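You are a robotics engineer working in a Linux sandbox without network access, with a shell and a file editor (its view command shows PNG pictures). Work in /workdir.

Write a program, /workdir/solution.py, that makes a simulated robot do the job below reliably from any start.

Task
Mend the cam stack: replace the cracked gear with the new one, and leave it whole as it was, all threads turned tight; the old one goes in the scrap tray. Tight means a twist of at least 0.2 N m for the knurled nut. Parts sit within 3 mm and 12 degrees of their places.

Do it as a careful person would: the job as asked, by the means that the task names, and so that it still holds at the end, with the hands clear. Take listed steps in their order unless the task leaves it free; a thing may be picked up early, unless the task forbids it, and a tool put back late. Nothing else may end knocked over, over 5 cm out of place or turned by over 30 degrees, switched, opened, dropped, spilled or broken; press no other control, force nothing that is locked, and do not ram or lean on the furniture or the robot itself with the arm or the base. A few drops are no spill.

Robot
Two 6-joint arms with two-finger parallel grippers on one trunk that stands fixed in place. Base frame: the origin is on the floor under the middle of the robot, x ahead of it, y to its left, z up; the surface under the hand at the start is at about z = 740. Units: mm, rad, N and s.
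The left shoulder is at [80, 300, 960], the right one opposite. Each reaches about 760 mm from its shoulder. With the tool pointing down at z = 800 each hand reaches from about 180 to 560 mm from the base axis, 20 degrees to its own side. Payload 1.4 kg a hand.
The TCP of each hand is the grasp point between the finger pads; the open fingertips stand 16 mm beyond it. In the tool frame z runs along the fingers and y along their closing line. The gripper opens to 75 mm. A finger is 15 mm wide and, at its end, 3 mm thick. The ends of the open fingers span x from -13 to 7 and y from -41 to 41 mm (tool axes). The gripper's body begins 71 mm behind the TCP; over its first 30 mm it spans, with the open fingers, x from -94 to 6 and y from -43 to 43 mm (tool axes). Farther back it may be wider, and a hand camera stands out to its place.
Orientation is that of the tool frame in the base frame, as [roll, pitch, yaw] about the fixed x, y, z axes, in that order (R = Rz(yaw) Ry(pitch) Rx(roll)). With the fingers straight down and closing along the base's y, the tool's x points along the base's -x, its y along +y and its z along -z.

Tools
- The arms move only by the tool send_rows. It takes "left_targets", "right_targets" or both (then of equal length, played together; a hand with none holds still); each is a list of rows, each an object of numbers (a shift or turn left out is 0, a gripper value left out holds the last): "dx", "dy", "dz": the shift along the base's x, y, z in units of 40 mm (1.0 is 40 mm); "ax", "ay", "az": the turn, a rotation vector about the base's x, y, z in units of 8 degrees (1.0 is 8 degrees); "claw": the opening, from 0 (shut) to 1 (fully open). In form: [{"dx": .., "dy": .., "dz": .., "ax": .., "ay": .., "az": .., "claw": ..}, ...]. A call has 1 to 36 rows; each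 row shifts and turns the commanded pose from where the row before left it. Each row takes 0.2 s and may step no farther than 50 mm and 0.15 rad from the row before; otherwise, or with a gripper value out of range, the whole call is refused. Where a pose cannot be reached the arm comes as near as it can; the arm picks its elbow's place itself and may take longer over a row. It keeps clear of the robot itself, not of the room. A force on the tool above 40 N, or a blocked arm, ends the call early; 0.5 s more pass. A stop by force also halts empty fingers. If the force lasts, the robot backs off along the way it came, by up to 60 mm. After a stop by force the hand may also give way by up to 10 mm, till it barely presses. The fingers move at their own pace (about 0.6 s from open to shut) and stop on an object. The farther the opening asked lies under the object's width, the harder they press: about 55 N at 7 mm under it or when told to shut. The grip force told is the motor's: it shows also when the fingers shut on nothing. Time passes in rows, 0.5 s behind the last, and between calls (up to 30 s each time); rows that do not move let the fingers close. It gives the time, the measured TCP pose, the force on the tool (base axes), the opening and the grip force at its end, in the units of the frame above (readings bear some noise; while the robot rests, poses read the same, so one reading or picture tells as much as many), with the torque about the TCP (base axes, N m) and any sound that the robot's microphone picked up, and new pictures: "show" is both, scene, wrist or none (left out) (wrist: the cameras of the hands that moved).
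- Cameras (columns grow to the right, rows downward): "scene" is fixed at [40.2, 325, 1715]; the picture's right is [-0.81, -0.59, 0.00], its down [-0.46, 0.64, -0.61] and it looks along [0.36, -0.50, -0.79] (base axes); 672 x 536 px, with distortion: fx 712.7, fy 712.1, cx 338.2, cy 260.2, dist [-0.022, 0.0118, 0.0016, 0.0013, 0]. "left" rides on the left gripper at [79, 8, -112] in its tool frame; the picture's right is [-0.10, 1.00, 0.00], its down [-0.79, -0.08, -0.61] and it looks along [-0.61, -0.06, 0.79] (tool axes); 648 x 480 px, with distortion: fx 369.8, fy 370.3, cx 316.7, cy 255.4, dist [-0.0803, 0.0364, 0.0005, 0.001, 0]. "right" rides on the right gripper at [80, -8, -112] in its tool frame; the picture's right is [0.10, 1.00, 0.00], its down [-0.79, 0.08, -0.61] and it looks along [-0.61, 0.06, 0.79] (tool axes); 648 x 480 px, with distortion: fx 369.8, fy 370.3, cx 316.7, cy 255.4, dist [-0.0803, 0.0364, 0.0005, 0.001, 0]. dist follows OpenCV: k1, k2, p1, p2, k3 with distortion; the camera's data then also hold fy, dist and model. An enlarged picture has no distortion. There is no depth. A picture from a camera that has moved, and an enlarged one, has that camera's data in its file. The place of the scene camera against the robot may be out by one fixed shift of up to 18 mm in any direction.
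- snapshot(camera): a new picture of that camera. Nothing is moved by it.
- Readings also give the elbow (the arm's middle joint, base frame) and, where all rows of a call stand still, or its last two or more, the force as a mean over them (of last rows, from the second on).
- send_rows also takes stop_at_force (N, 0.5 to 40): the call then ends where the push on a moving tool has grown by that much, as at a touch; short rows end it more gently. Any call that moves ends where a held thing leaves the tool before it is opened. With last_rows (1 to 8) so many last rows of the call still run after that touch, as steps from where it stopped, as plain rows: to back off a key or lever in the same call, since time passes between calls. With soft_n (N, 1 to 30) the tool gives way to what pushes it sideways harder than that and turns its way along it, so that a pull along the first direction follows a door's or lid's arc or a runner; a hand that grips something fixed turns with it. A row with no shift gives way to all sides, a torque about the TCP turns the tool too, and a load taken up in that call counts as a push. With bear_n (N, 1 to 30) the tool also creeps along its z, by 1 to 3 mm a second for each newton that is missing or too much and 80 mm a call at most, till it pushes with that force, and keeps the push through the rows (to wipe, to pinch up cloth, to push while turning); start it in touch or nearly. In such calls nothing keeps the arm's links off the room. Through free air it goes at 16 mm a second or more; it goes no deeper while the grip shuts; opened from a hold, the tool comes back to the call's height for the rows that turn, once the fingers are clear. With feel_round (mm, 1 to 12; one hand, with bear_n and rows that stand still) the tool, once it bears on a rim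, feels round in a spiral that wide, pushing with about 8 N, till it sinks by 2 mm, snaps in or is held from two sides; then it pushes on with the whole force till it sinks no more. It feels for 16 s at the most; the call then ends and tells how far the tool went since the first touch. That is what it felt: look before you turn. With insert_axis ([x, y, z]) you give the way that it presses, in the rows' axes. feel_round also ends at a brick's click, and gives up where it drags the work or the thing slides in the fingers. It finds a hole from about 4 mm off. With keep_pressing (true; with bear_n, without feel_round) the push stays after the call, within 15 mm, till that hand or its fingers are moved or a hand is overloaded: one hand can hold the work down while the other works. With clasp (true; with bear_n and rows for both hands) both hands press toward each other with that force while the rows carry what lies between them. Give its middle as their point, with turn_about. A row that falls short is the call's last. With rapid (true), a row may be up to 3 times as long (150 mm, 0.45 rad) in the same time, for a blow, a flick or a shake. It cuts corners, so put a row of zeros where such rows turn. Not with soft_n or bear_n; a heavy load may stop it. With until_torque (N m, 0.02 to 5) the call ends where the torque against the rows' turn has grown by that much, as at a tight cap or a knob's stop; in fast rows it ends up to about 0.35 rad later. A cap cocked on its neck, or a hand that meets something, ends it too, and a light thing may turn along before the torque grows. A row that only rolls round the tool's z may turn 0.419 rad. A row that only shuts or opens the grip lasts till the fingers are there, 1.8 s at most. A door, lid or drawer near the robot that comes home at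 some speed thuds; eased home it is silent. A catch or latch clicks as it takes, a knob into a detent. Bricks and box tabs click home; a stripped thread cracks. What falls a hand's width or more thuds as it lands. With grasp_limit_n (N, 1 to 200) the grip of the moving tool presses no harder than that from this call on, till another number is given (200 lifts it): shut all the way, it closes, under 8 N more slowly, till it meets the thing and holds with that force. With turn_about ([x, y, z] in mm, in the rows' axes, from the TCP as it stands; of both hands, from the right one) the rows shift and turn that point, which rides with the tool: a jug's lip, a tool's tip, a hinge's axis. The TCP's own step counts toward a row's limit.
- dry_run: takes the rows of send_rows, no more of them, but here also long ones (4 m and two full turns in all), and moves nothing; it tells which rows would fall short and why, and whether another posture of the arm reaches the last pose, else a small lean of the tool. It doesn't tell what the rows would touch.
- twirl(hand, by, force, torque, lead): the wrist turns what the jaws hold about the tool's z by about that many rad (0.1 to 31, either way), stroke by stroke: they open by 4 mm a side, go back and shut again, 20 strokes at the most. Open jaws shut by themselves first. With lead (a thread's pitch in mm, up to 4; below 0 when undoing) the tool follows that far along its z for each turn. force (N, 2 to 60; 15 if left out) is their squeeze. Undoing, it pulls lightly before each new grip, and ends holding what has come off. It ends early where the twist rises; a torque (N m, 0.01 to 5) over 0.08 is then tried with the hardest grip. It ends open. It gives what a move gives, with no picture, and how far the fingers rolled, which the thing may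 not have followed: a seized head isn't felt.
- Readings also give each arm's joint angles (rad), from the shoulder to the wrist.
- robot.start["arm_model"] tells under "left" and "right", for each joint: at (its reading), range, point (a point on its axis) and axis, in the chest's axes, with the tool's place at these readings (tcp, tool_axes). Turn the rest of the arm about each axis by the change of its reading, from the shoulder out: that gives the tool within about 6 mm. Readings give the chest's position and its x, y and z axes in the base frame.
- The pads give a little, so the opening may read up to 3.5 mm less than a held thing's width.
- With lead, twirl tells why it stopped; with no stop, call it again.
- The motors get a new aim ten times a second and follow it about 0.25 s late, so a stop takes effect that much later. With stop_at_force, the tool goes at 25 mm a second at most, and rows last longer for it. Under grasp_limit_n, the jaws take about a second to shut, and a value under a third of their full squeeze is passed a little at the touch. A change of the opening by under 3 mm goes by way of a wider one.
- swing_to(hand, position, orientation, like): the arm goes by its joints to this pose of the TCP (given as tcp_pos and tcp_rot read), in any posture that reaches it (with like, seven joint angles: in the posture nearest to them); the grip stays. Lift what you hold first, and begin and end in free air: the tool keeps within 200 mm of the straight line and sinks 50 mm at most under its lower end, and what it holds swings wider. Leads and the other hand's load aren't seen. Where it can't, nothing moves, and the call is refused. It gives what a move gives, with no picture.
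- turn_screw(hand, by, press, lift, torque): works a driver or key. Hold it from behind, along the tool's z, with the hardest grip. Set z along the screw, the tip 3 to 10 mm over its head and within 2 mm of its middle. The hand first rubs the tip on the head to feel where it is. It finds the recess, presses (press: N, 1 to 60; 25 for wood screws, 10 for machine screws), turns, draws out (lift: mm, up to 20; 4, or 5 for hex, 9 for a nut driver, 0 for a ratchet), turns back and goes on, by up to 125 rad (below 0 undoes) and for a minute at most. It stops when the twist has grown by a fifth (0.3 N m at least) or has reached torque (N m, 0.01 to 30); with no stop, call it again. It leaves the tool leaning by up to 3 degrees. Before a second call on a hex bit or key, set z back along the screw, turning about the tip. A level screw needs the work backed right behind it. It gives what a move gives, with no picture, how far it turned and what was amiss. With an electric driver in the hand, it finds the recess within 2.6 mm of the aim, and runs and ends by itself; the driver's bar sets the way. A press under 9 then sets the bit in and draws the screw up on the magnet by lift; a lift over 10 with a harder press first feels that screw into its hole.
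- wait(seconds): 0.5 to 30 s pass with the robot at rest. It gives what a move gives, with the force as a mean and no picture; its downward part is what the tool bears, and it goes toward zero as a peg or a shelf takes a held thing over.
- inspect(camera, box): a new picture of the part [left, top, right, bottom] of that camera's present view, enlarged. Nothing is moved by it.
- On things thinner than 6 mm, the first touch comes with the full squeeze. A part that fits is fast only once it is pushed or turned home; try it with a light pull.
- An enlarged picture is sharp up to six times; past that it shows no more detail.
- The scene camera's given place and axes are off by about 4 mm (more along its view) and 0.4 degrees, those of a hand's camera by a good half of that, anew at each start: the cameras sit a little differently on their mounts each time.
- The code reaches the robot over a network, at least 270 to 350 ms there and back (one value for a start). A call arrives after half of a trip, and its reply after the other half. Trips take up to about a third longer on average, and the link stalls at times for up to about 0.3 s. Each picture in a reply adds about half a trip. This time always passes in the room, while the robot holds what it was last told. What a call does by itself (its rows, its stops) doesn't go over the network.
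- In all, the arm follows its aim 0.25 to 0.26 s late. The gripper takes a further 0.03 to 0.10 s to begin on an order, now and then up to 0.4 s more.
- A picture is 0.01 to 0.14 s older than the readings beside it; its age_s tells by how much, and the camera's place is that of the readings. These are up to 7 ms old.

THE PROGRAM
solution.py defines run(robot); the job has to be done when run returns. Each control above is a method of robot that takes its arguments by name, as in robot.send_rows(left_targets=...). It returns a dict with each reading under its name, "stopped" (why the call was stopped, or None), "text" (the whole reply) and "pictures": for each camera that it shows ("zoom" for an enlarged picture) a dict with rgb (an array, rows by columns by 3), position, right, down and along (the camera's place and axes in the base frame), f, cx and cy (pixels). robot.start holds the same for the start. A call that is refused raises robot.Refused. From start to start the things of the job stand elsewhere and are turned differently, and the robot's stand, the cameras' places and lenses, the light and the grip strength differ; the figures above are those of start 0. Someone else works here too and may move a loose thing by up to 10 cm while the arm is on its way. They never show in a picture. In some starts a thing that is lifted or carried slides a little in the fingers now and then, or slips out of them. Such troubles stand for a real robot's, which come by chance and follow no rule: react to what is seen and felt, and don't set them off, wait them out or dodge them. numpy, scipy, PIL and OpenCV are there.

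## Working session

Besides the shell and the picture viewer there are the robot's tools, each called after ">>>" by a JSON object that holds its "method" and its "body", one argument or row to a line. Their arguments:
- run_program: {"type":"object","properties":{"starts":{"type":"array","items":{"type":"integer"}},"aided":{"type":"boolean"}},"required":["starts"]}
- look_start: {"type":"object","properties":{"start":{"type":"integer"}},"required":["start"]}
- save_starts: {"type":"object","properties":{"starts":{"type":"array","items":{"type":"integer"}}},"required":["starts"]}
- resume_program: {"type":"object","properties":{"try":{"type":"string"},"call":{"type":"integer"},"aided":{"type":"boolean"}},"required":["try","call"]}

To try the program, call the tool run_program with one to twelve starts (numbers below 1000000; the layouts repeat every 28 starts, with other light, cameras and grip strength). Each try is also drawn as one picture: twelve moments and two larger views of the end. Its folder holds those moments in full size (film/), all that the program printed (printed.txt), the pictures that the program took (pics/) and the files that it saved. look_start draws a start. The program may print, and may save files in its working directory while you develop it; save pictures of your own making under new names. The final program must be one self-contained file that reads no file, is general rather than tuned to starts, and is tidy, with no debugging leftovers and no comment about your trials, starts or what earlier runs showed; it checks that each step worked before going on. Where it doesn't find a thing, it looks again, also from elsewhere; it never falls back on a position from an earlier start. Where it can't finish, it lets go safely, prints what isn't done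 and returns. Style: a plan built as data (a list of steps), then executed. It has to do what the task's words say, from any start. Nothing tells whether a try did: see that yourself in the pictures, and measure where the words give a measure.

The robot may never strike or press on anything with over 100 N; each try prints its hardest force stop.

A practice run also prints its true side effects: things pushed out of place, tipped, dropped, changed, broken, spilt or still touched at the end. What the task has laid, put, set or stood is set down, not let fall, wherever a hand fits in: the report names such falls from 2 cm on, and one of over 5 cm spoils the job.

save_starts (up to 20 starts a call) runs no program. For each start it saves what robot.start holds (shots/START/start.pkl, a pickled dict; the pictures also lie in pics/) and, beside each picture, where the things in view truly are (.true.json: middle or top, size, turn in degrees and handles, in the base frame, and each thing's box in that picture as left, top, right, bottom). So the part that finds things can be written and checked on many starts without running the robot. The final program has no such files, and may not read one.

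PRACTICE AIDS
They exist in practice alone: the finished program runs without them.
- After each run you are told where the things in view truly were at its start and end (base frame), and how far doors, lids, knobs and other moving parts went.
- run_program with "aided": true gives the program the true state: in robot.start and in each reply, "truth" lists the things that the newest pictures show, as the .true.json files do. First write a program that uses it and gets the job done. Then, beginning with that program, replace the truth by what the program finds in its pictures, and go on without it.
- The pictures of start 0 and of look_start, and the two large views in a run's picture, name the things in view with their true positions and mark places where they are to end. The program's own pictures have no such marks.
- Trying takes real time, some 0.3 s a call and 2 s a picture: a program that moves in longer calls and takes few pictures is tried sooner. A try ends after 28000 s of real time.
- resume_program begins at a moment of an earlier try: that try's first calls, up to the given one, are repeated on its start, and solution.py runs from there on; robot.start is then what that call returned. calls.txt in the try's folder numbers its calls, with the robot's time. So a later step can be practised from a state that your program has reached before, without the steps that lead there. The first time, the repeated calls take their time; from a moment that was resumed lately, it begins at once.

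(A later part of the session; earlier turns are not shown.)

```bash
cd /workdir && sed -n 381,732p src/e_job.py
```

```text
        nut.lost = True
        self.check(arm.shut(SQUEEZE))
        if abs(arm.gap - 25) > 4:
            raise Trouble("the fingers missed the tumbled nut")
        self.held, self.grip = nut, inv(arm.tool()) @ nut.X
        try:
            lowered = (raised(T, TABLE + 1 - apply(T, self.outline(arm.gap))[:, 2].min())
                       for spot, _ in zip(self.free_spots(), range(12))
                       for T in (hand_at((*spot, TABLE), h, swung(lean, way)) for h in HEADINGS[::3]))
            T = self.choose((abs(heading_of(T)) + k / 3, T) for k, T in enumerate(lowered))
            T = arm.tool() if T is None else T
            self.travel(raised(T, 20))
            self.settle(T, 1.5, 2)
            self.release()
        finally:
            self.held = None
        self.check(arm.glide(raised(T, 45), 20))

    def draw_off(self):
        """Lift the held part off the shaft."""
        part, T = self.held, self.arm.tool()
        X = T @ self.grip
        goal = flat(-X[0, 3], -X[1, 3], STUD_TOP + 9 + part.shape.height - X[2, 3]) @ T
        self.check(self.arm.glide(goal, 9))
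        if self.arm.miss(goal)[2] > 4 and self.settle(goal)[2] > 4:
            self.release()
            part.lost = True
            raise Trouble(f"the {part.shape.name} sticks on the shaft")

    def held_at(self, x, y, floor, heading, tilt=0):
        """The hand's pose, with that heading, that rests the part on this floor, level or tilted by more lean."""
        shape = self.held.shape
        X = flat(x, y, floor + shape.height + shape.radius * abs(np.sin(rad(tilt))), heading)
        return X @ pose(R=euler((0, -tilt, 0))) @ flat(0, 0, 0, -heading_of(inv(self.grip))) @ inv(self.grip)

    def preview(self, T, shape, X):
        """Go where the camera sees past the load to X, with the hand turned as in T, and look."""
        views = self.facing(T[:3, :3], shape, X)
        T = self.choose(((50 * k, T) for k, T in enumerate(views)), self.arm.gap)
        self.travel(raised(views[-1], 40) if T is None else T)
        return self.less_stack(self.sight())

    def set_down(self, T, floor):
        part = self.held
        self.travel(raised(T, 25))
        if self.settle(raised(T, -1), 1.5, 2)[2] < -6:
            raise Trouble(f"the {part.shape.name} meets something")
        self.release()
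        part.X = flat(*part.X[:2, 3], floor + part.shape.height, yaw_of(part.X))
        self.check(self.arm.glide(raised(T, 40), 20))
        part.lost = not self.seen_again(self.sight(), part)

    def free_spots(self, taken=()):
        """Places on the mat with room for a part, and for the hand that takes it up again."""
        for x, y in SPOTS:
            if self.room(np.array([(x, y, TABLE)])) > 39 and all(np.hypot(x - u, y - v) > 50 for u, v in taken):
                later = hand_at((x, y, TABLE + 5), HEADING, self.lean)
                if self.arm.reaches(later) and self.room(apply(later, self.outline(OPEN))) > 7:
                    yield x, y

    def park(self):
        """Set the held part down on a free spot of the mat, turned for an easy grip later."""
        wanted = heading_of(inv(self.grip)) if self.held is not self.nut else HEADING
        taken = []
        for x, y in self.free_spots(taken):
            spot = flat(x, y, TABLE)
            T = self.choose((abs(wrap(h - wanted)), self.held_at(x, y, TABLE, h)) for h in HEADINGS)
            if T is not None:
                if is_free(self.preview(T, NEW_GEAR, spot), spot, 35):
                    return self.set_down(self.held_at(x, y, TABLE, heading_of(T)), TABLE)
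                taken.append((x, y))
        raise Trouble("there is no free spot on the mat")

    def into_tray(self):
        """The hand's pose that rests the held part in the tray: in the middle and level, if the arm reaches."""
        options = ((abs(h) + 4 * np.hypot(x, y) + 8 * abs(tilt),
                    self.held_at(*apply(self.tray.X, (x, y, 0))[:2], TRAY_FLOOR, h, tilt))
                   for x in (0, -18, 18) for y in (0, -10, 10) for tilt in (0, 4, 8, 12, -8, -16)
                   for h in range(-60, 91, 15))
        return self.choose(options, self.held.opening)

    def in_tray(self, part):
        inside = TRAY.rim.max(0)[:2] - 20
        return not (part.lost or self.tray.lost) and (abs(apply(inv(self.tray.X), part.X[:3, 3])[:2]) < inside).all()

    def threading_pose(self, foot, yaw=0):
        """The hand's pose that holds the part on the shaft's axis with its foot at this height."""
        heading = heading_of(inv(self.grip)) if self.held is not self.nut else HEADING
        return self.held_at(0, 0, foot, heading + yaw)

    def grip_suits(self):
        T = self.threading_pose(STUD_TOP + 7)
        return abs(heading_of(T) - HEADING) < 27 and self.arm.reaches(T) and -T[2, 2] > np.cos(rad(25))

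    def align(self, foot, yaw=0):
        """Bring the held part over the shaft's axis, by sight."""
        for _ in range(4):
            self.sight_top(self.sight())
            goal = self.threading_pose(foot, yaw)
            if norm(self.arm.miss(goal) * (1, 1, 0.3)) < 0.7 and about(goal, self.arm.tool(), 5, 2):
                break
            self.check(self.arm.glide(goal, 5))
            self.settle(goal, 0.6)

    def sight_top(self, view):
        top = self.top()
        if top:
            self.seen_again(view, top)

    def lower_past(self, edge, foot):
        """Lower the held part's foot past an edge of the shaft. Returns the yaw at which it went."""
        part = self.held
        for yaw in (0, 0, 7, -7, 0, 14, -14) if edge == KEY_TOP else (0,) * 6:
            if self.settle(self.threading_pose(foot, yaw), 1.5, 2, 5)[2] > -3:
                return yaw
            view = self.arm.view()
            self.sight_base(view.without(self.arm.tool() @ self.grip, [part.shape.body]))
            X = self.arm.tool() @ self.grip
            if abs(X[2, 3] - part.shape.height - edge) < 2.5:
                X = self.measure(view, part.shape, raised(X, edge + part.shape.height - X[2, 3]), (3, 3, 0.3, 0.02, 0.02, 1))
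                self.grip = self.grip if X is None else inv(self.arm.tool()) @ X
            self.settle(self.threading_pose(edge + 4), 1)
            self.align(edge + 3)
        self.draw_off()
        self.park()
        raise Trouble(f"the {part.shape.name} does not go onto the shaft")

    # ------------------------------------------------------------ turning the nut

    def sweep(self):
        """The lean, and the first and last heading, of the widest stroke about the stud."""
        runs = []
        for lean in (8, 11, 5, 14):
            free = "".join("x" if all(self.arm.reaches(hand_at((0, 0, z), h, lean)) for z in (861, 879)) else " " for h in HEADINGS)
            run = max(free.split(" "), key=len)
            first = HEADINGS[free.index(run)]
            runs.append((min(len(run), 34), -abs(lean - 8), lean, first, first + 5 * len(run) - 5))
        return max(runs)[2:]

    def close_on_nut(self, heading, lean, force):
        """Turn the open hand back to this heading, look at the nut and grip it."""
        arm, nut = self.arm, self.nut

        def grasp(heading, above=0):
            return hand_at((0, 0, max(nut.X[2, 3] - nut.depth, SHOULDER + 6.5) + above), heading, lean)

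        if norm(arm.miss(grasp(heading_of(arm.tool())))) < 14:
            headings = np.linspace(heading_of(arm.tool()), heading, 11)
            self.check(arm.send([nut.opening, *(arm.reading(grasp(h, 3)) for h in headings)], rapid=True))
        else:
            self.travel(grasp(heading, nut.depth + 12), nut.opening)
        if not self.seen_again(self.sight(), nut):
            raise Trouble("the nut is not to be seen")
        self.settle(grasp(heading), 1.5, 4)
        self.check(arm.shut(force))
        if abs(arm.gap - 25) > 4:
            raise Trouble("the fingers missed the nut")

    def stroke(self, first, last, lean, push, **options):
        """Turn the gripped nut from one heading to the other, following its thread."""
        arm = self.arm
        height = tip_height(arm.tool()) - push
        headings = np.linspace(first, last, int(abs(last - first) / (20 if options.get("rapid") else 8)) + 2)[1:]
        return arm.send([arm.reading(hand_at((0, 0, height + PITCH * (h - first) / 360), h, lean)) for h in headings], **options)

    # ------------------------------------------------------------ the steps

    def make_room(self):
        """The other hand only has to keep out of the way."""
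        robot = self.arm.robot
        shift = (IDLE_PLACE - robot.start[IDLE_HAND + "_tcp_pos"]) / 40 / 10
        reply = robot.send_rows(**{IDLE_HAND + "_targets": [dict(zip(("dx", "dy", "dz"), shift.tolist()))] * 10})
        if norm(IDLE_PLACE - reply[IDLE_HAND + "_tcp_pos"]) > 50:
            print("The idle hand did not get all the way aside.")

    def survey(self):
        """Find the stack, and learn the arm's errors from several sides of it."""
        arm = self.arm
        for place in (None, (-60, 0), (-60, -120), (-60, 120), (-160, 0)):
            if place:
                self.travel(hand_at((*place, 960), 0, 15))
            if self.sight_base(arm.view(), 200):
                break
        else:
            raise Trouble("the stack is nowhere to be seen")
        sightings = 0
        for x, y, z, heading, lean in ((-70, 0, 940, 0, 5), (-20, 20, 905, -45, 10), (-10, -20, 905, 70, 8), (0, 0, 900, 110, 10)):
            self.travel(hand_at((x, y, z), heading, lean))
            view = arm.view()
            sightings += bool(self.sight_base(view, 40)) + bool(self.sight_base(view))
            self.seen(view, self.nut, [flat(0, 0, self.nut.seat)], THREADED)
        if sightings < 5:
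            raise Trouble("the stack's base is not to be seen")
        self.lean = next((lean for lean in (10, 13, 16) if arm.reaches(hand_at((0, 0, 892), HEADING, lean - 1))), 19)

    def unscrew(self):
        arm, nut = self.arm, self.nut
        lean, first, last = self.sweep()
        for count in range(40):
            seated = nut.X[2, 3] < nut.seat + 1
            self.close_on_nut(first, lean, 35 if seated else 15)
            grip = inv(arm.tool()) @ nut.X
            self.stroke(first, last, lean, -1, **({"until_torque": 1.5} if seated else {"rapid": True}))
            nut.X = raised(nut.X, PITCH * (heading_of(arm.tool()) - first) / 360)
            if nut.X[2, 3] > THREAD_TOP + NUT.height - 2.5 or count > 15:
                before = arm.tool()
                arm.glide(raised(before, 8), 5)
                if arm.tool()[2, 3] > before[2, 3] + 3.5 and arm.gap > 20:
                    self.held, self.grip = nut, grip
                    return self.draw_off()
                arm.glide(before, 8)
        raise Trouble("the nut does not come off")

    def set_aside(self, part):
        self.take(part)
        self.park()

    def scrap(self, part):
        tray = self.tray
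        if not self.held and self.in_tray(part):
            return
        self.take(part)
        for _ in range(4):
            if tray.lost:
                self.find(tray)
            X, T = tray.X, self.into_tray()
            if T is None:
                self.park()
                raise Trouble("the tray is out of reach")
            tray.lost = not self.seen_again(self.preview(T, TRAY, X), tray)
            T = self.into_tray()
            if T is not None and not tray.lost and about(X, tray.X, 10, 20):
                self.set_down(T, TRAY_FLOOR)
                break
        if self.held or not self.in_tray(part):
            raise Trouble(f"the {part.shape.name} is not in the tray")

    def fit(self, part):
        """Thread a part onto the shaft and lower it to its seat; the nut, to the start of the thread."""
        seat = THREAD_TOP if part is self.nut else part.seat - part.shape.height
        for _ in range(4):
            self.take(part)
            if self.grip_suits():
                break
            self.park()
        else:
            raise Trouble(f"no grip on the {part.shape.name} suits the shaft")
        self.travel(self.threading_pose(STUD_TOP + 9))
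        self.align(STUD_TOP + 4)
        yaw = 0
        for edge in (STUD_TOP, SHOULDER, KEY_TOP):
            if edge > seat:
                yaw = self.lower_past(edge, max(edge - 6, seat))
        self.settle(spare_stud(self.threading_pose(seat - 1, yaw)), 1.5, 2)
        self.release()
        self.check(self.arm.glide(raised(self.arm.tool(), 14)))
        part.X = flat(0, 0, seat + part.shape.height)
        if not self.seen(self.sight(), part, [part.X], CLIMBING) or abs(part.X[2, 3] - part.shape.height - seat) > 2:
            part.lost = True
            raise Trouble(f"the {part.shape.name} is not on its seat")

    def tighten(self):
        """Spin the nut down with a light grip; near the plate, turn it by feel till it stands fast."""
        arm, nut = self.arm, self.nut
        lean, last, first = self.sweep()
        for _ in range(30):
            near = nut.X[2, 3] < nut.seat + 1.5
            self.close_on_nut(first, lean, HARDEST if near else 12)
            self.stroke(first, last + 10, lean, 0 if near else 2, **({"until_torque": 0.2} if near else {"rapid": True}))
            while near and arm.gap > 20 and heading_of(arm.tool()) > last:
                if arm.twist > TIGHT and not arm.send([]) and arm.twist > TIGHT:
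                    self.tight = True
                    return self.check(arm.send([nut.opening]))
                heading = heading_of(arm.tool())
                self.stroke(heading, heading - 6, lean, 0)
            nut.X = raised(nut.X, PITCH * (heading_of(arm.tool()) - first) / 360)
        raise Trouble("the nut does not get tight")

    def straighten(self):
        """The nut can drag the top cams round against the key. If so, turn them back and tighten again."""
        arm, cam = self.arm, self.cams[-1]
        grasp = hand_at((0, 0, cam.seat - cam.depth), HEADING, self.lean)
        for _ in range(4):
            if not self.tight:
                self.tighten()
            self.travel(raised(grasp, 22), cam.opening)
            view = self.sight().without(WORLD, [apply(flat(0, 0, p.seat), p.shape.body) for p in (self.plate, self.nut)])
            guess, _ = spot_part(view, cam.shape, flat(0, 0, cam.seat), 4, 24)
            fit = fit_part(view, cam.shape, flat(0, 0, cam.seat, yaw_of(guess)))
            if fit.count < 55:
                raise Trouble("the top cam is not to be seen")
            if abs(yaw_of(fit.X)) < 8.5:
                return
            self.settle(flat(0, 0, 0, yaw_of(fit.X)) @ grasp, 1.3, 5)
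            self.check(arm.shut(SQUEEZE))
            self.tight = False
            self.check(arm.send([arm.reading(flat(0, 0, 0, -share * yaw_of(fit.X)) @ arm.tool()) for share in (0.4, 0.8, 1.15)]))
            self.check(arm.send([cam.opening]))
            self.check(arm.glide(raised(grasp, 45)))
        raise Trouble("the top cam stays askew")

    def withdraw(self):
        self.travel(hand_at((-150, -60, 930), 0, self.lean), OPEN)

    def recover(self):
        """After a trouble: empty fingers open, so that nothing is dragged along."""
        if not self.held:
            self.arm.send([68])


def plan(job):
    """The steps in their order: (what it does, the method, its arguments)."""
    return [("move the other hand aside", job.make_room),
            ("find the stack", job.survey),
            ("find the new gear", job.find, job.new),
            ("find the scrap tray", job.find, job.tray),
            ("unscrew the nut", job.unscrew),
            ("set the nut aside", job.set_aside, job.nut),
            ("set the pressure plate aside", job.set_aside, job.plate),
            *((f"set cam {k + 1} aside", job.set_aside, cam) for k, cam in reversed(list(enumerate(job.cams)))),
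            ("scrap the cracked gear", job.scrap, job.old),
            ("fit the new gear", job.fit, job.new),
            *((f"fit cam {k + 1}", job.fit, cam) for k, cam in enumerate(job.cams)),
            ("fit the pressure plate", job.fit, job.plate),
            ("put the nut on", job.fit, job.nut),
            ("tighten the nut", job.tighten),
            ("straighten the cams", job.straighten),
            ("clear the hand", job.withdraw)]


def attempt(job, name, step, *arguments):
    for _ in range(8):
        try:
            step(*arguments)
            return True
        except Trouble as trouble:
            print(f"{name}: {trouble}")
            job.recover()
    return False


def run(robot):
    job = Job(robot)
    steps = plan(job)
    for k, step in enumerate(steps):
        if not attempt(job, *step):
            if job.held:
                attempt(job, "let go", job.park)
            attempt(job, *steps[-1])
            print("Not done:", "; ".join(name for name, *_ in steps[k:]))
            return
    print("The cam stack is mended.")
```

```bash
cd /workdir && cat src/a_geo.py src/b_parts.py; cat dev/harness.py
```

```text
from copy import copy
from dataclasses import dataclass

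import cv2
import numpy as np
from scipy.spatial.transform import Rotation

inv, norm, rad = np.linalg.inv, np.linalg.norm, np.radians


# ---------------------------------------------------------------- geometry

def pose(p=(0, 0, 0), R=np.eye(3)):
    T = np.eye(4)
    T[:3, :3], T[:3, 3] = R, p
    return T


def turn(v):
    return cv2.Rodrigues(np.array(v, float))[0]


def turn_of(R):
    return Rotation.from_matrix(R).as_rotvec()


def euler(degrees):
    return Rotation.from_euler("xyz", degrees, degrees=True).as_matrix()


def apply(T, P):
    return np.asarray(P, float) @ T[:3, :3].T + T[:3, 3]


def nudged(T, d):
    """T shifted by d[:3] and turned by d[3:], both in its own axes."""
    return T @ pose(d[:3], turn(d[3:]))


def offset(A, B):
    """The nudge that takes A to B."""
    D = inv(A) @ B
    return np.r_[D[:3, 3], turn_of(D[:3, :3])]


def wrap(degrees):
    return (degrees + 180) % 360 - 180


def flat(x, y, z, yaw=0):
    return pose((x, y, z), euler((0, 0, yaw)))


def yaw_of(T):
    return np.degrees(np.arctan2(T[1, 0], T[0, 0]))


def tilt_of(T):
    return np.degrees(np.arccos(np.clip(T[2, 2], -1, 1)))


def hand_axes(heading, lean):
    """Fingers down, the camera looking along heading, the fingertips leaning that way by lean."""
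    return euler((0, -lean, heading)) @ np.diag([-1.0, 1, -1])


def between(A, B, share):
    return pose(A[:3, 3] + share * (B[:3, 3] - A[:3, 3]),
                turn(share * turn_of(B[:3, :3] @ A[:3, :3].T)) @ A[:3, :3])


def jacobian(f, x, steps):
    y = f(x)
    return np.array([(f(x + d) - y) / s for d, s in zip(np.diag(steps), steps)]).T


class Links:
    """Kinematics of one arm: a swivel, three parallel joints, a side joint and a roll."""
    JOINTS = [0, 1, 3, 4, 5, 6]

    def __init__(self, start, hand):
        model = start["arm_model"][hand]
        q, self.range, point = (np.array(model[k])[self.JOINTS] for k in ("at", "range", "point"))
        self.base = np.round(start["chest position"]) + [*point[0, :2], point[1, 2]]
        plane = (point - [*point[0, :2], point[1, 2]]) @ turn((0, 0, q[0]))
        upper, fore = np.diff(plane[1:4, ::2], axis=0)
        self.shoulder, self.upper, self.fore = plane[1, 0], norm(upper), norm(fore)
        self.bend = np.arctan2(*fore) - q[1] - q[2]
        self.wrist = (plane[4, ::2] - plane[3, ::2]) @ [np.sin(q[1:4].sum()), np.cos(q[1:4].sum())]
        self.tool = np.zeros(3)
        T = self.forward(q)
        self.tool = (np.round(start["chest position"]) + model["tcp"] - T[:3, 3]) @ T[:3, :3]

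    def forward(self, q):
        a = np.array([q[1], q[1] + q[2] + self.bend, q[1] + q[2] + q[3]])
        lengths = np.array([self.upper, self.fore, self.wrist])
        swivel = turn((0, 0, q[0]))
        R = swivel @ turn((0, a[2], 0)) @ turn((q[4] - np.pi / 2, 0, 0)) @ turn((0, 0, q[5]))
        wrist = swivel @ [self.shoulder + lengths @ np.sin(a), 0, lengths @ np.cos(a)]
        return pose(self.base + wrist + R @ self.tool, R)

    def inverse(self, T):
        """The joint angles with the elbow up; a pose too far off gives a straight arm."""
        w = T[:3, 3] - T[:3, :3] @ self.tool - self.base
        swivel = np.arctan2(w[1], w[0])
        R = turn((0, 0, -swivel)) @ T[:3, :3]
        pitch = np.arctan2(R[0, 2], R[2, 2]) % (2 * np.pi)
        u = np.hypot(w[0], w[1]) - self.shoulder - self.wrist * np.sin(pitch)
        v = w[2] - self.wrist * np.cos(pitch)
        elbow = np.arccos(np.clip((u * u + v * v - self.upper ** 2 - self.fore ** 2)
                                  / (2 * self.upper * self.fore), -1, 1))
        lift = np.arctan2(u, v) - np.arctan2(self.fore * np.sin(elbow),
                                             self.upper + self.fore * np.cos(elbow))
        return np.array([swivel, lift, elbow - self.bend, pitch - lift - elbow + self.bend,
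                         np.pi / 2 - np.arcsin(R[1, 2]), np.arctan2(R[1, 0], R[1, 1])])

    def margin(self, q):
        """Degrees left before a joint's end or a straight elbow."""
        return np.degrees(min(*(q - self.range[:, 0]), *(self.range[:, 1] - q), q[2] + self.bend - 0.35))

    def within(self, q):
        low, high = self.range[:, 0] + rad(2.5), self.range[:, 1] - rad(2.5)
        low[2] = 0.39 - self.bend
        return np.clip(q, low, high)


# ---------------------------------------------------------------- the kit
# The stack's frame has the base's axes, its origin on the floor under the shaft, the key toward -x.
# A part's frame lies in the middle of its top face, its keyway toward -x.

TABLE, TRAY_FLOOR, BASE_TOP, BOSS, POST_TOP = 740.0, 744.0, 748.0, 774.0, 794.0
KEY_TOP, SHOULDER, THREAD_TOP, STUD_TOP = 848.0, 858.0, 865.0, 873.0
PITCH = 1.2
KIT_BORDER, RIGHT_BORDER = 240.0, -350.0
MAT, METAL = np.array([124.0, 139.0, 111.0]), (160, 156, 150)


def loop(points, z=0.0):
    """A closed line in a level plane, with its inside to the left."""
    return np.c_[points, np.full(len(points), z)]


def circle(radius, z=0.0, count=60):
    angles = np.arange(count) * 2 * np.pi / count
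    return loop(np.c_[np.cos(angles) * radius, np.sin(angles) * radius], z)


def oblong(x, y, corner):
    ring = circle(1, count=24) @ turn((0, 0, -0.13))
    return corner * ring + np.sign(ring) * (x - corner, y - corner, 0)


def lobed(radii, lobes, phase=0.0, profile=()):
    """A rim that goes from each lobe (0, 1) down to the next hollow (1, 0) by the profile's points."""
    angles = np.arange(0, 360, 0.5)
    share = np.interp(abs(wrap((angles - phase) * lobes)) / 180, *zip((0, 1), *profile, (1, 0)))
    return circle(np.interp(share, (0, 1), radii), count=len(angles))


def box(x, y, z):
    return np.array([(a, b, c) for a in x for b in y for c in z], float)


def tube(radius, low, high):
    return np.r_[circle(radius, low, 16), circle(radius, high, 16)]


def sampled(line, step):
    """Points along an open line, and its direction at each."""
    along = np.r_[0, np.cumsum(norm(np.diff(line, axis=0), axis=1))]
    s = np.arange(step / 2, along[-1], step)
    P, before, after = (np.array([np.interp(s + d, along, c) for c in line.T]).T for d in (0, -step / 3, step / 3))
    return P, (after - before) / norm(after - before, axis=1)[:, None]


def closed(line):
    return np.r_[line, line[:1]]


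@dataclass(eq=False)
class Shape:
    """A flat thing: its colour in half shade, how deep its wall shows, the rim of its top, the holes and
    marks on it, and how far it may swing round when it is handled."""
    name: str
    colour: tuple
    height: float
    wall: float
    rim: np.ndarray
    marks: list
    period: float = 360
    yaw_step: float = 3
    swing: float = 15
    shine: float = 0.9

    @property
    def radius(self):
        return norm(self.rim, axis=1).max()

    @property
    def body(self):
        return tube(self.radius + 1, -self.height, 0)

    def edges(self, eye):
        """Points on the edges that show from there, and their directions."""
        step = self.radius / 40
        P, D = sampled(closed(self.rim), step)
        foot = P - (0, 0, self.wall)
        sight = (eye - foot)[:, :2] / norm((eye - foot)[:, :2], axis=1)[:, None]
        near = (sight[:, 0] * D[:, 1] - sight[:, 1] * D[:, 0] > 0.3) & ((foot[:, :2] * sight).sum(1) > 0)
        near &= self.wall > 0
        lines = [(P, D), (foot[near], D[near]), *(sampled(closed(mark[::-1]), step) for mark in self.marks)]
        return [np.concatenate(column) for column in zip(*lines)]


BASE = loop([(-37, -62), (53, -62), (53, 62), (-37, 62)])
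WORM = [*(box((28, 44), ends, (BASE_TOP, POST_TOP)) for ends in ((-43, -29), (29, 43))),
        *(apply(pose((36, 0, 782), euler((90, 0, 0))), tube(r, -half, half)) for r, half in ((9, 16), (4.5, 51)))]
KEYED_HOLE = loop([(-5.9, -2.7), *np.roll(circle(6.5)[:, :2], 25, 0)[:51], (-5.9, 2.7), (-9.3, 2.7), (-9.3, -2.7)])
ARROW = loop([(-16.8, -2.9), (-10.4, 0), (-16.8, 2.9)])

CAMS = [Shape(name + " cam", colour, 10, 7, lobed((20.85, 23.85), *lobes), [KEYED_HOLE, ARROW])
        for name, colour, *lobes in (("red", (125, 37, 33), 9, 30, [(0.375, 1), (0.6, 0)]),
                                     ("blue", (33, 52, 88), 3, 30, [(0.2, 0.92), (0.8, 0.08)]),
                                     ("yellow", (145, 117, 29), 4, 45, [(0.33, 0.87), (0.67, 0.5)]),
                                     ("green", (37, 80, 43), 4, 0, [(0.6, 1), (0.845, 0)]),
                                     ("black", (38, 36, 34), 6, 30),
                                     ("orange", (132, 64, 26), 5, 54, [(0.44, 1), (0.555, 0)]))]
OLD_GEAR, NEW_GEAR = (Shape(name, colour, 16, 12, lobed((24, 26), 40), [KEYED_HOLE], yaw_step=1.5, swing=4)
                      for name, colour in (("cracked gear", (95, 72, 39)), ("new gear", (165, 160, 147))))
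PLATE = Shape("pressure plate", (115, 111, 103), 8, 0, circle(16.8, -1.15, 360), [circle(7, -0.3, 360)],
              yaw_step=360, shine=1.0)
NUT = Shape("knurled nut", (95, 72, 19), 15, 9.7, lobed((12, 13), 20), [circle(4.25)], period=18, shine=1.5)
HUB = 8.0
NUT_BODY = np.r_[tube(12.8, -NUT.wall, 0), circle(HUB, -NUT.height, 16)]
TRAY = Shape("scrap tray", (165, 48, 43), 22, 22, oblong(54, 44, 8), [], period=180)


# ================================================================ dev harness
import pickle, time, io, base64, sys, types, traceback, contextlib, zlib
np.set_printoptions(precision=2, suppress=True, linewidth=220)
LOG = []
DEV = dict(truth=None, c=None, pic=0, t0=time.time(), time=0)
SHAPES = {s.name: s for s in (*CAMS, OLD_GEAR, NEW_GEAR, PLATE, NUT, TRAY)}
def _e(X): return '%s %s' % (X[:3, 3].round(1), Rotation.from_matrix(X[:3, :3]).as_euler('xyz', degrees=True).round(1))
def _h(T): return 'tip %s h %.1f lean %.1f' % (apply(T, TIP).round(1), heading_of(T), np.degrees(np.arccos(-T[2, 2])))
class Rec:
    def __init__(s, robot):
        s.r = robot; s.start = robot.start; s.Refused = robot.Refused; s._log('start', {}, robot.start)
    def _log(s, name, kw, r):
        d = {k: v for k, v in r.items() if k != 'pictures' and not k.startswith('left_')}
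        d['pictures'] = {c: {k: v for k, v in p.items() if k != 'rgb'} for c, p in r.get('pictures', {}).items()}
        for c, p in r.get('pictures', {}).items():
            if c == HAND or c == 'zoom': cv2.imwrite('i%04d.png' % len(LOG), p['rgb'][:, :, ::-1]); DEV['pic'] = len(LOG)
        if r.get('truth'): DEV['truth'] = r['truth']
        DEV['time'] = r.get('time', DEV['time'])
        if DEV['c'] is None and r.get('truth'):
            DEV['c'] = np.array([t for t in r['truth'] if t['name'] == 'cracked gear'][0]['centre']) * [1, 1, 0]
        LOG.append(dict(name=name, kw=kw, r=d, wall=time.time()))
        if 'out of reach' in r.get('text', ''): print('!!!!! OUT OF REACH', r['text'][:300])
    def __getattr__(s, name):
        def f(**kw):
            r = getattr(s.r, name)(**kw); s._log(name, kw, r); return r
        return f
def _wrap(owner, name, after):
    f = getattr(owner, name) if isinstance(owner, type) else owner[name]
    def g(*a, **k):
        r = f(*a, **k); after(r, *a, **k); return r
    setattr(owner, name, g) if isinstance(owner, type) else owner.__setitem__(name, g)
def _send(r, arm, way, **o):
    gap = next((w for w in way if np.isscalar(w)), None)
    x = LOG[-1]['r']
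    print('  %d t%.0f send n%d %s %s -> %s lead %s gap %.1f F %s Mz %.2f %s' % (len(LOG) - 1, DEV['time'], len(LOG[-1]['kw'].get(HAND + '_targets', [])), '' if gap is None else 'claw %.0f' % gap, o or '', _h(arm.tool()),
          (arm.aim[:3, 3] - arm.read[:3, 3]).round(1), arm.gap, np.round(x[HAND + '_ft_force']), arm.twist, r or ''))
_wrap(Arm, 'send', _send)
def _view(r, arm):
    LOG[-1]['cam'] = r.T; LOG[-1]['tool'] = arm.tool(); LOG[-1]['gap'] = arm.gap; LOG[-1]['balance'] = arm.balance; print('  %d look' % (len(LOG) - 1))
_wrap(Arm, 'view', _view)
_learn = Arm.learn
def learn(arm, view, fit, X, spread, trusted=False):
    a = arm.tool(); y = offset(X, fit.X); _learn(arm, view, fit, X, spread, trusted); b = arm.tool()
    print('       learn%s y %s %s n %d share %.2f tip moved %s %s' % (' base' if trusted else '', y[:3].round(1), np.degrees(y[3:5]).round(1), fit.count, fit.share, (apply(b, TIP) - apply(a, TIP)).round(1), 'REJECTED' if np.allclose(a, b, atol=1e-9) else ''))
Arm.learn = learn
def _spot(r, view, shape, X, reach, turned): DEV['spot'] = r[1]; reach >= 40 and print('     wide', shape.name, _e(r[0]), '%.2f' % r[1])
_wrap(globals(), 'spot_part', _spot)
def _fit(r, *a): DEV['fit'] = r
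_wrap(globals(), 'fit_part', _fit)
def _base(r, *a): (r.count > 10 and (r.count <= 25 or r.share <= .45)) and print('       weak base', r.count, '%.2f' % r.share)
_wrap(globals(), 'fit_base', _base)
_wrap(globals(), 'spot_base', lambda r, *a: print('     spot base', r[0][:2, 3], '%.2f' % r[1]))
def _lies(r, *a):
    t = [t for t in DEV['truth'] or [] if t['name'] == 'knurled nut']; LOG[-1]['lies'] = a[1]
    print('     lies', *('%.2f tilt %.0f az %.0f;' % (s, tilt_of(X), np.degrees(np.arctan2(X[1, 2], X[0, 2]))) for s, X in sorted(r, key=lambda o: -o[0])[:4]), 'up %.2f down %.2f' % (r[0][0], r[1][0]),
          t and DEV['c'] is not None and 'TRUE tilt %s off %s' % (t[0]['tilt'], (apply(max(r, key=lambda o: o[0])[1], (0, 0, -7.5)) + DEV['c'] - t[0]['centre']).round(1)))
_wrap(globals(), 'lies_of_nut', _lies)
_wrap(globals(), 'spot_nut', lambda r, *a: print('     wide nut', r[0][:2, 3], '%.2f' % r[1]))
_wrap(globals(), 'is_free', lambda r, v, X, R: print('     free', X[:2, 3], r))
def _truth(shape, X):
    if not DEV['truth'] or DEV['c'] is None: return ''
    name = 'pattern cam' if shape in CAMS else 'scrap' if shape is TRAY else shape.name
    ts = [t for t in DEV['truth'] if t['name'] == name]
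    if not ts: return ''
    if shape is TRAY: return 'TRUE off %s yaw %.0f' % ((X[:2, 3] - ts[0]['top'][:2] + DEV['c'][:2]).round(1), wrap(2 * (yaw_of(X) - ts[0]['yaw'])) / 2)
    m = apply(X, (0, 0, -shape.height / 2)) + DEV['c']; t = min(ts, key=lambda t: norm(m - t['centre']))
    return 'TRUE off %s yaw %.0f tilt %s' % ((m - t['centre']).round(1), wrap(yaw_of(X) - t['yaw'] - 90), t['tilt'])
def _measure(r, job, view, shape, X, spread, *a):
    f = DEV.pop('fit', None); LOG[-1].setdefault('measures', []).append((shape.name, X, spread, a, r))
    kind = {HELD: 'held', RESTING: 'rest', THREADED: 'thr', CLIMBING: 'climb'}.get(tuple(spread), 'other')
    print('     %s %s spot %.2f %s %s' % (shape.name, kind, DEV['spot'], '' if f is None else 'n %d share %.2f' % (f.count, f.share), 'NONE at ' + _e(X) if r is None else _e(r) + ' d ' + str((r[:3, 3] - X[:3, 3]).round(1)) + ' ' + _truth(shape, r)))
_wrap(Job, 'measure', _measure)
class _P(pickle.Pickler):
    def persistent_id(s, o):
        if isinstance(o, Shape): return o.name
        if isinstance(o, Rec): return 'robot'
        if isinstance(o, type) and o.__name__ in ('Job', 'Arm', 'Part', 'Links'): return o.__name__
    def reducer_override(s, o):
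        if isinstance(o, (Job, Arm, Part, Links)): return object.__new__, (type(o),), o.__dict__
        return NotImplemented
def _dump(job, k):
    b = io.BytesIO(); _P(b, 2).dump((job, k, DEV['c']))
    print(k, len(LOG) - 1, base64.b64encode(zlib.compress(b.getvalue())).decode(), file=open('state.txt', 'a'))
def _load(robot):
    class U(pickle.Unpickler):
        def persistent_load(s, n): return robot if n == 'robot' else SHAPES.get(n) or globals()[n]
    return U(io.BytesIO(zlib.decompress(base64.b64decode(STATE)))).load()
_attempt, _run, _plan, _Job = attempt, run, plan, Job
def _tr():
    t = DEV['truth'] or []
    xs = sorted([x for x in t if x['name'] in ('knurled nut', 'pressure plate', 'pattern cam', 'new gear', 'cracked gear') and norm(np.array(x['centre'][:2]) - DEV['c'][:2]) < 10], key=lambda x: -x['centre'][2])
    return ' '.join('%d' % x['yaw'] for x in xs) + ' xyz ' + ' '.join('%d,%d,%d' % tuple(np.array(x['centre']) - DEV['c']) for x in xs[:4])
_wrap(Job, 'stroke', lambda r, *a, **k: print('     S', _tr()))
_wrap(Job, 'straighten', lambda r, *a, **k: print('STRAIGHT', _tr()))
_wrap(Job, 'tighten', lambda r, *a, **k: print('TIGHT', _tr()))
def attempt(job, name, step, *a):
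    names = [s[0] for s in _plan(job)]; k = names.index(name) if name in names else -1
    print('=== %d %s  call %d t %.0f wall %.0f' % (k, name, len(LOG) - 1, DEV['time'], time.time() - DEV['t0'])); _dump(job, k); pickle.dump(LOG, open('log.pkl', 'wb'))
    if k == STOP: raise SystemExit
    return _attempt(job, name, step, *a)
def run(robot):
    global Job, plan
    with open('out.txt', 'w', buffering=1) as fh, contextlib.redirect_stdout(fh):
        try:
            robot = Rec(robot)
            if STATE:
                job, k, DEV['c'] = _load(robot)
                for step in _plan(job)[k:]:
                    if not attempt(job, *step): print('FAILED'); break
            else: _run(robot)
        except SystemExit: pass
        except Exception: traceback.print_exc(file=fh)
        print('END t %.0f wall %.0f' % (DEV['time'], time.time() - DEV['t0'])); pickle.dump(LOG, open('log.pkl', 'wb'))
    for l in open('out.txt'):
        if not l.startswith((' ', '===')): print(l.rstrip())
```

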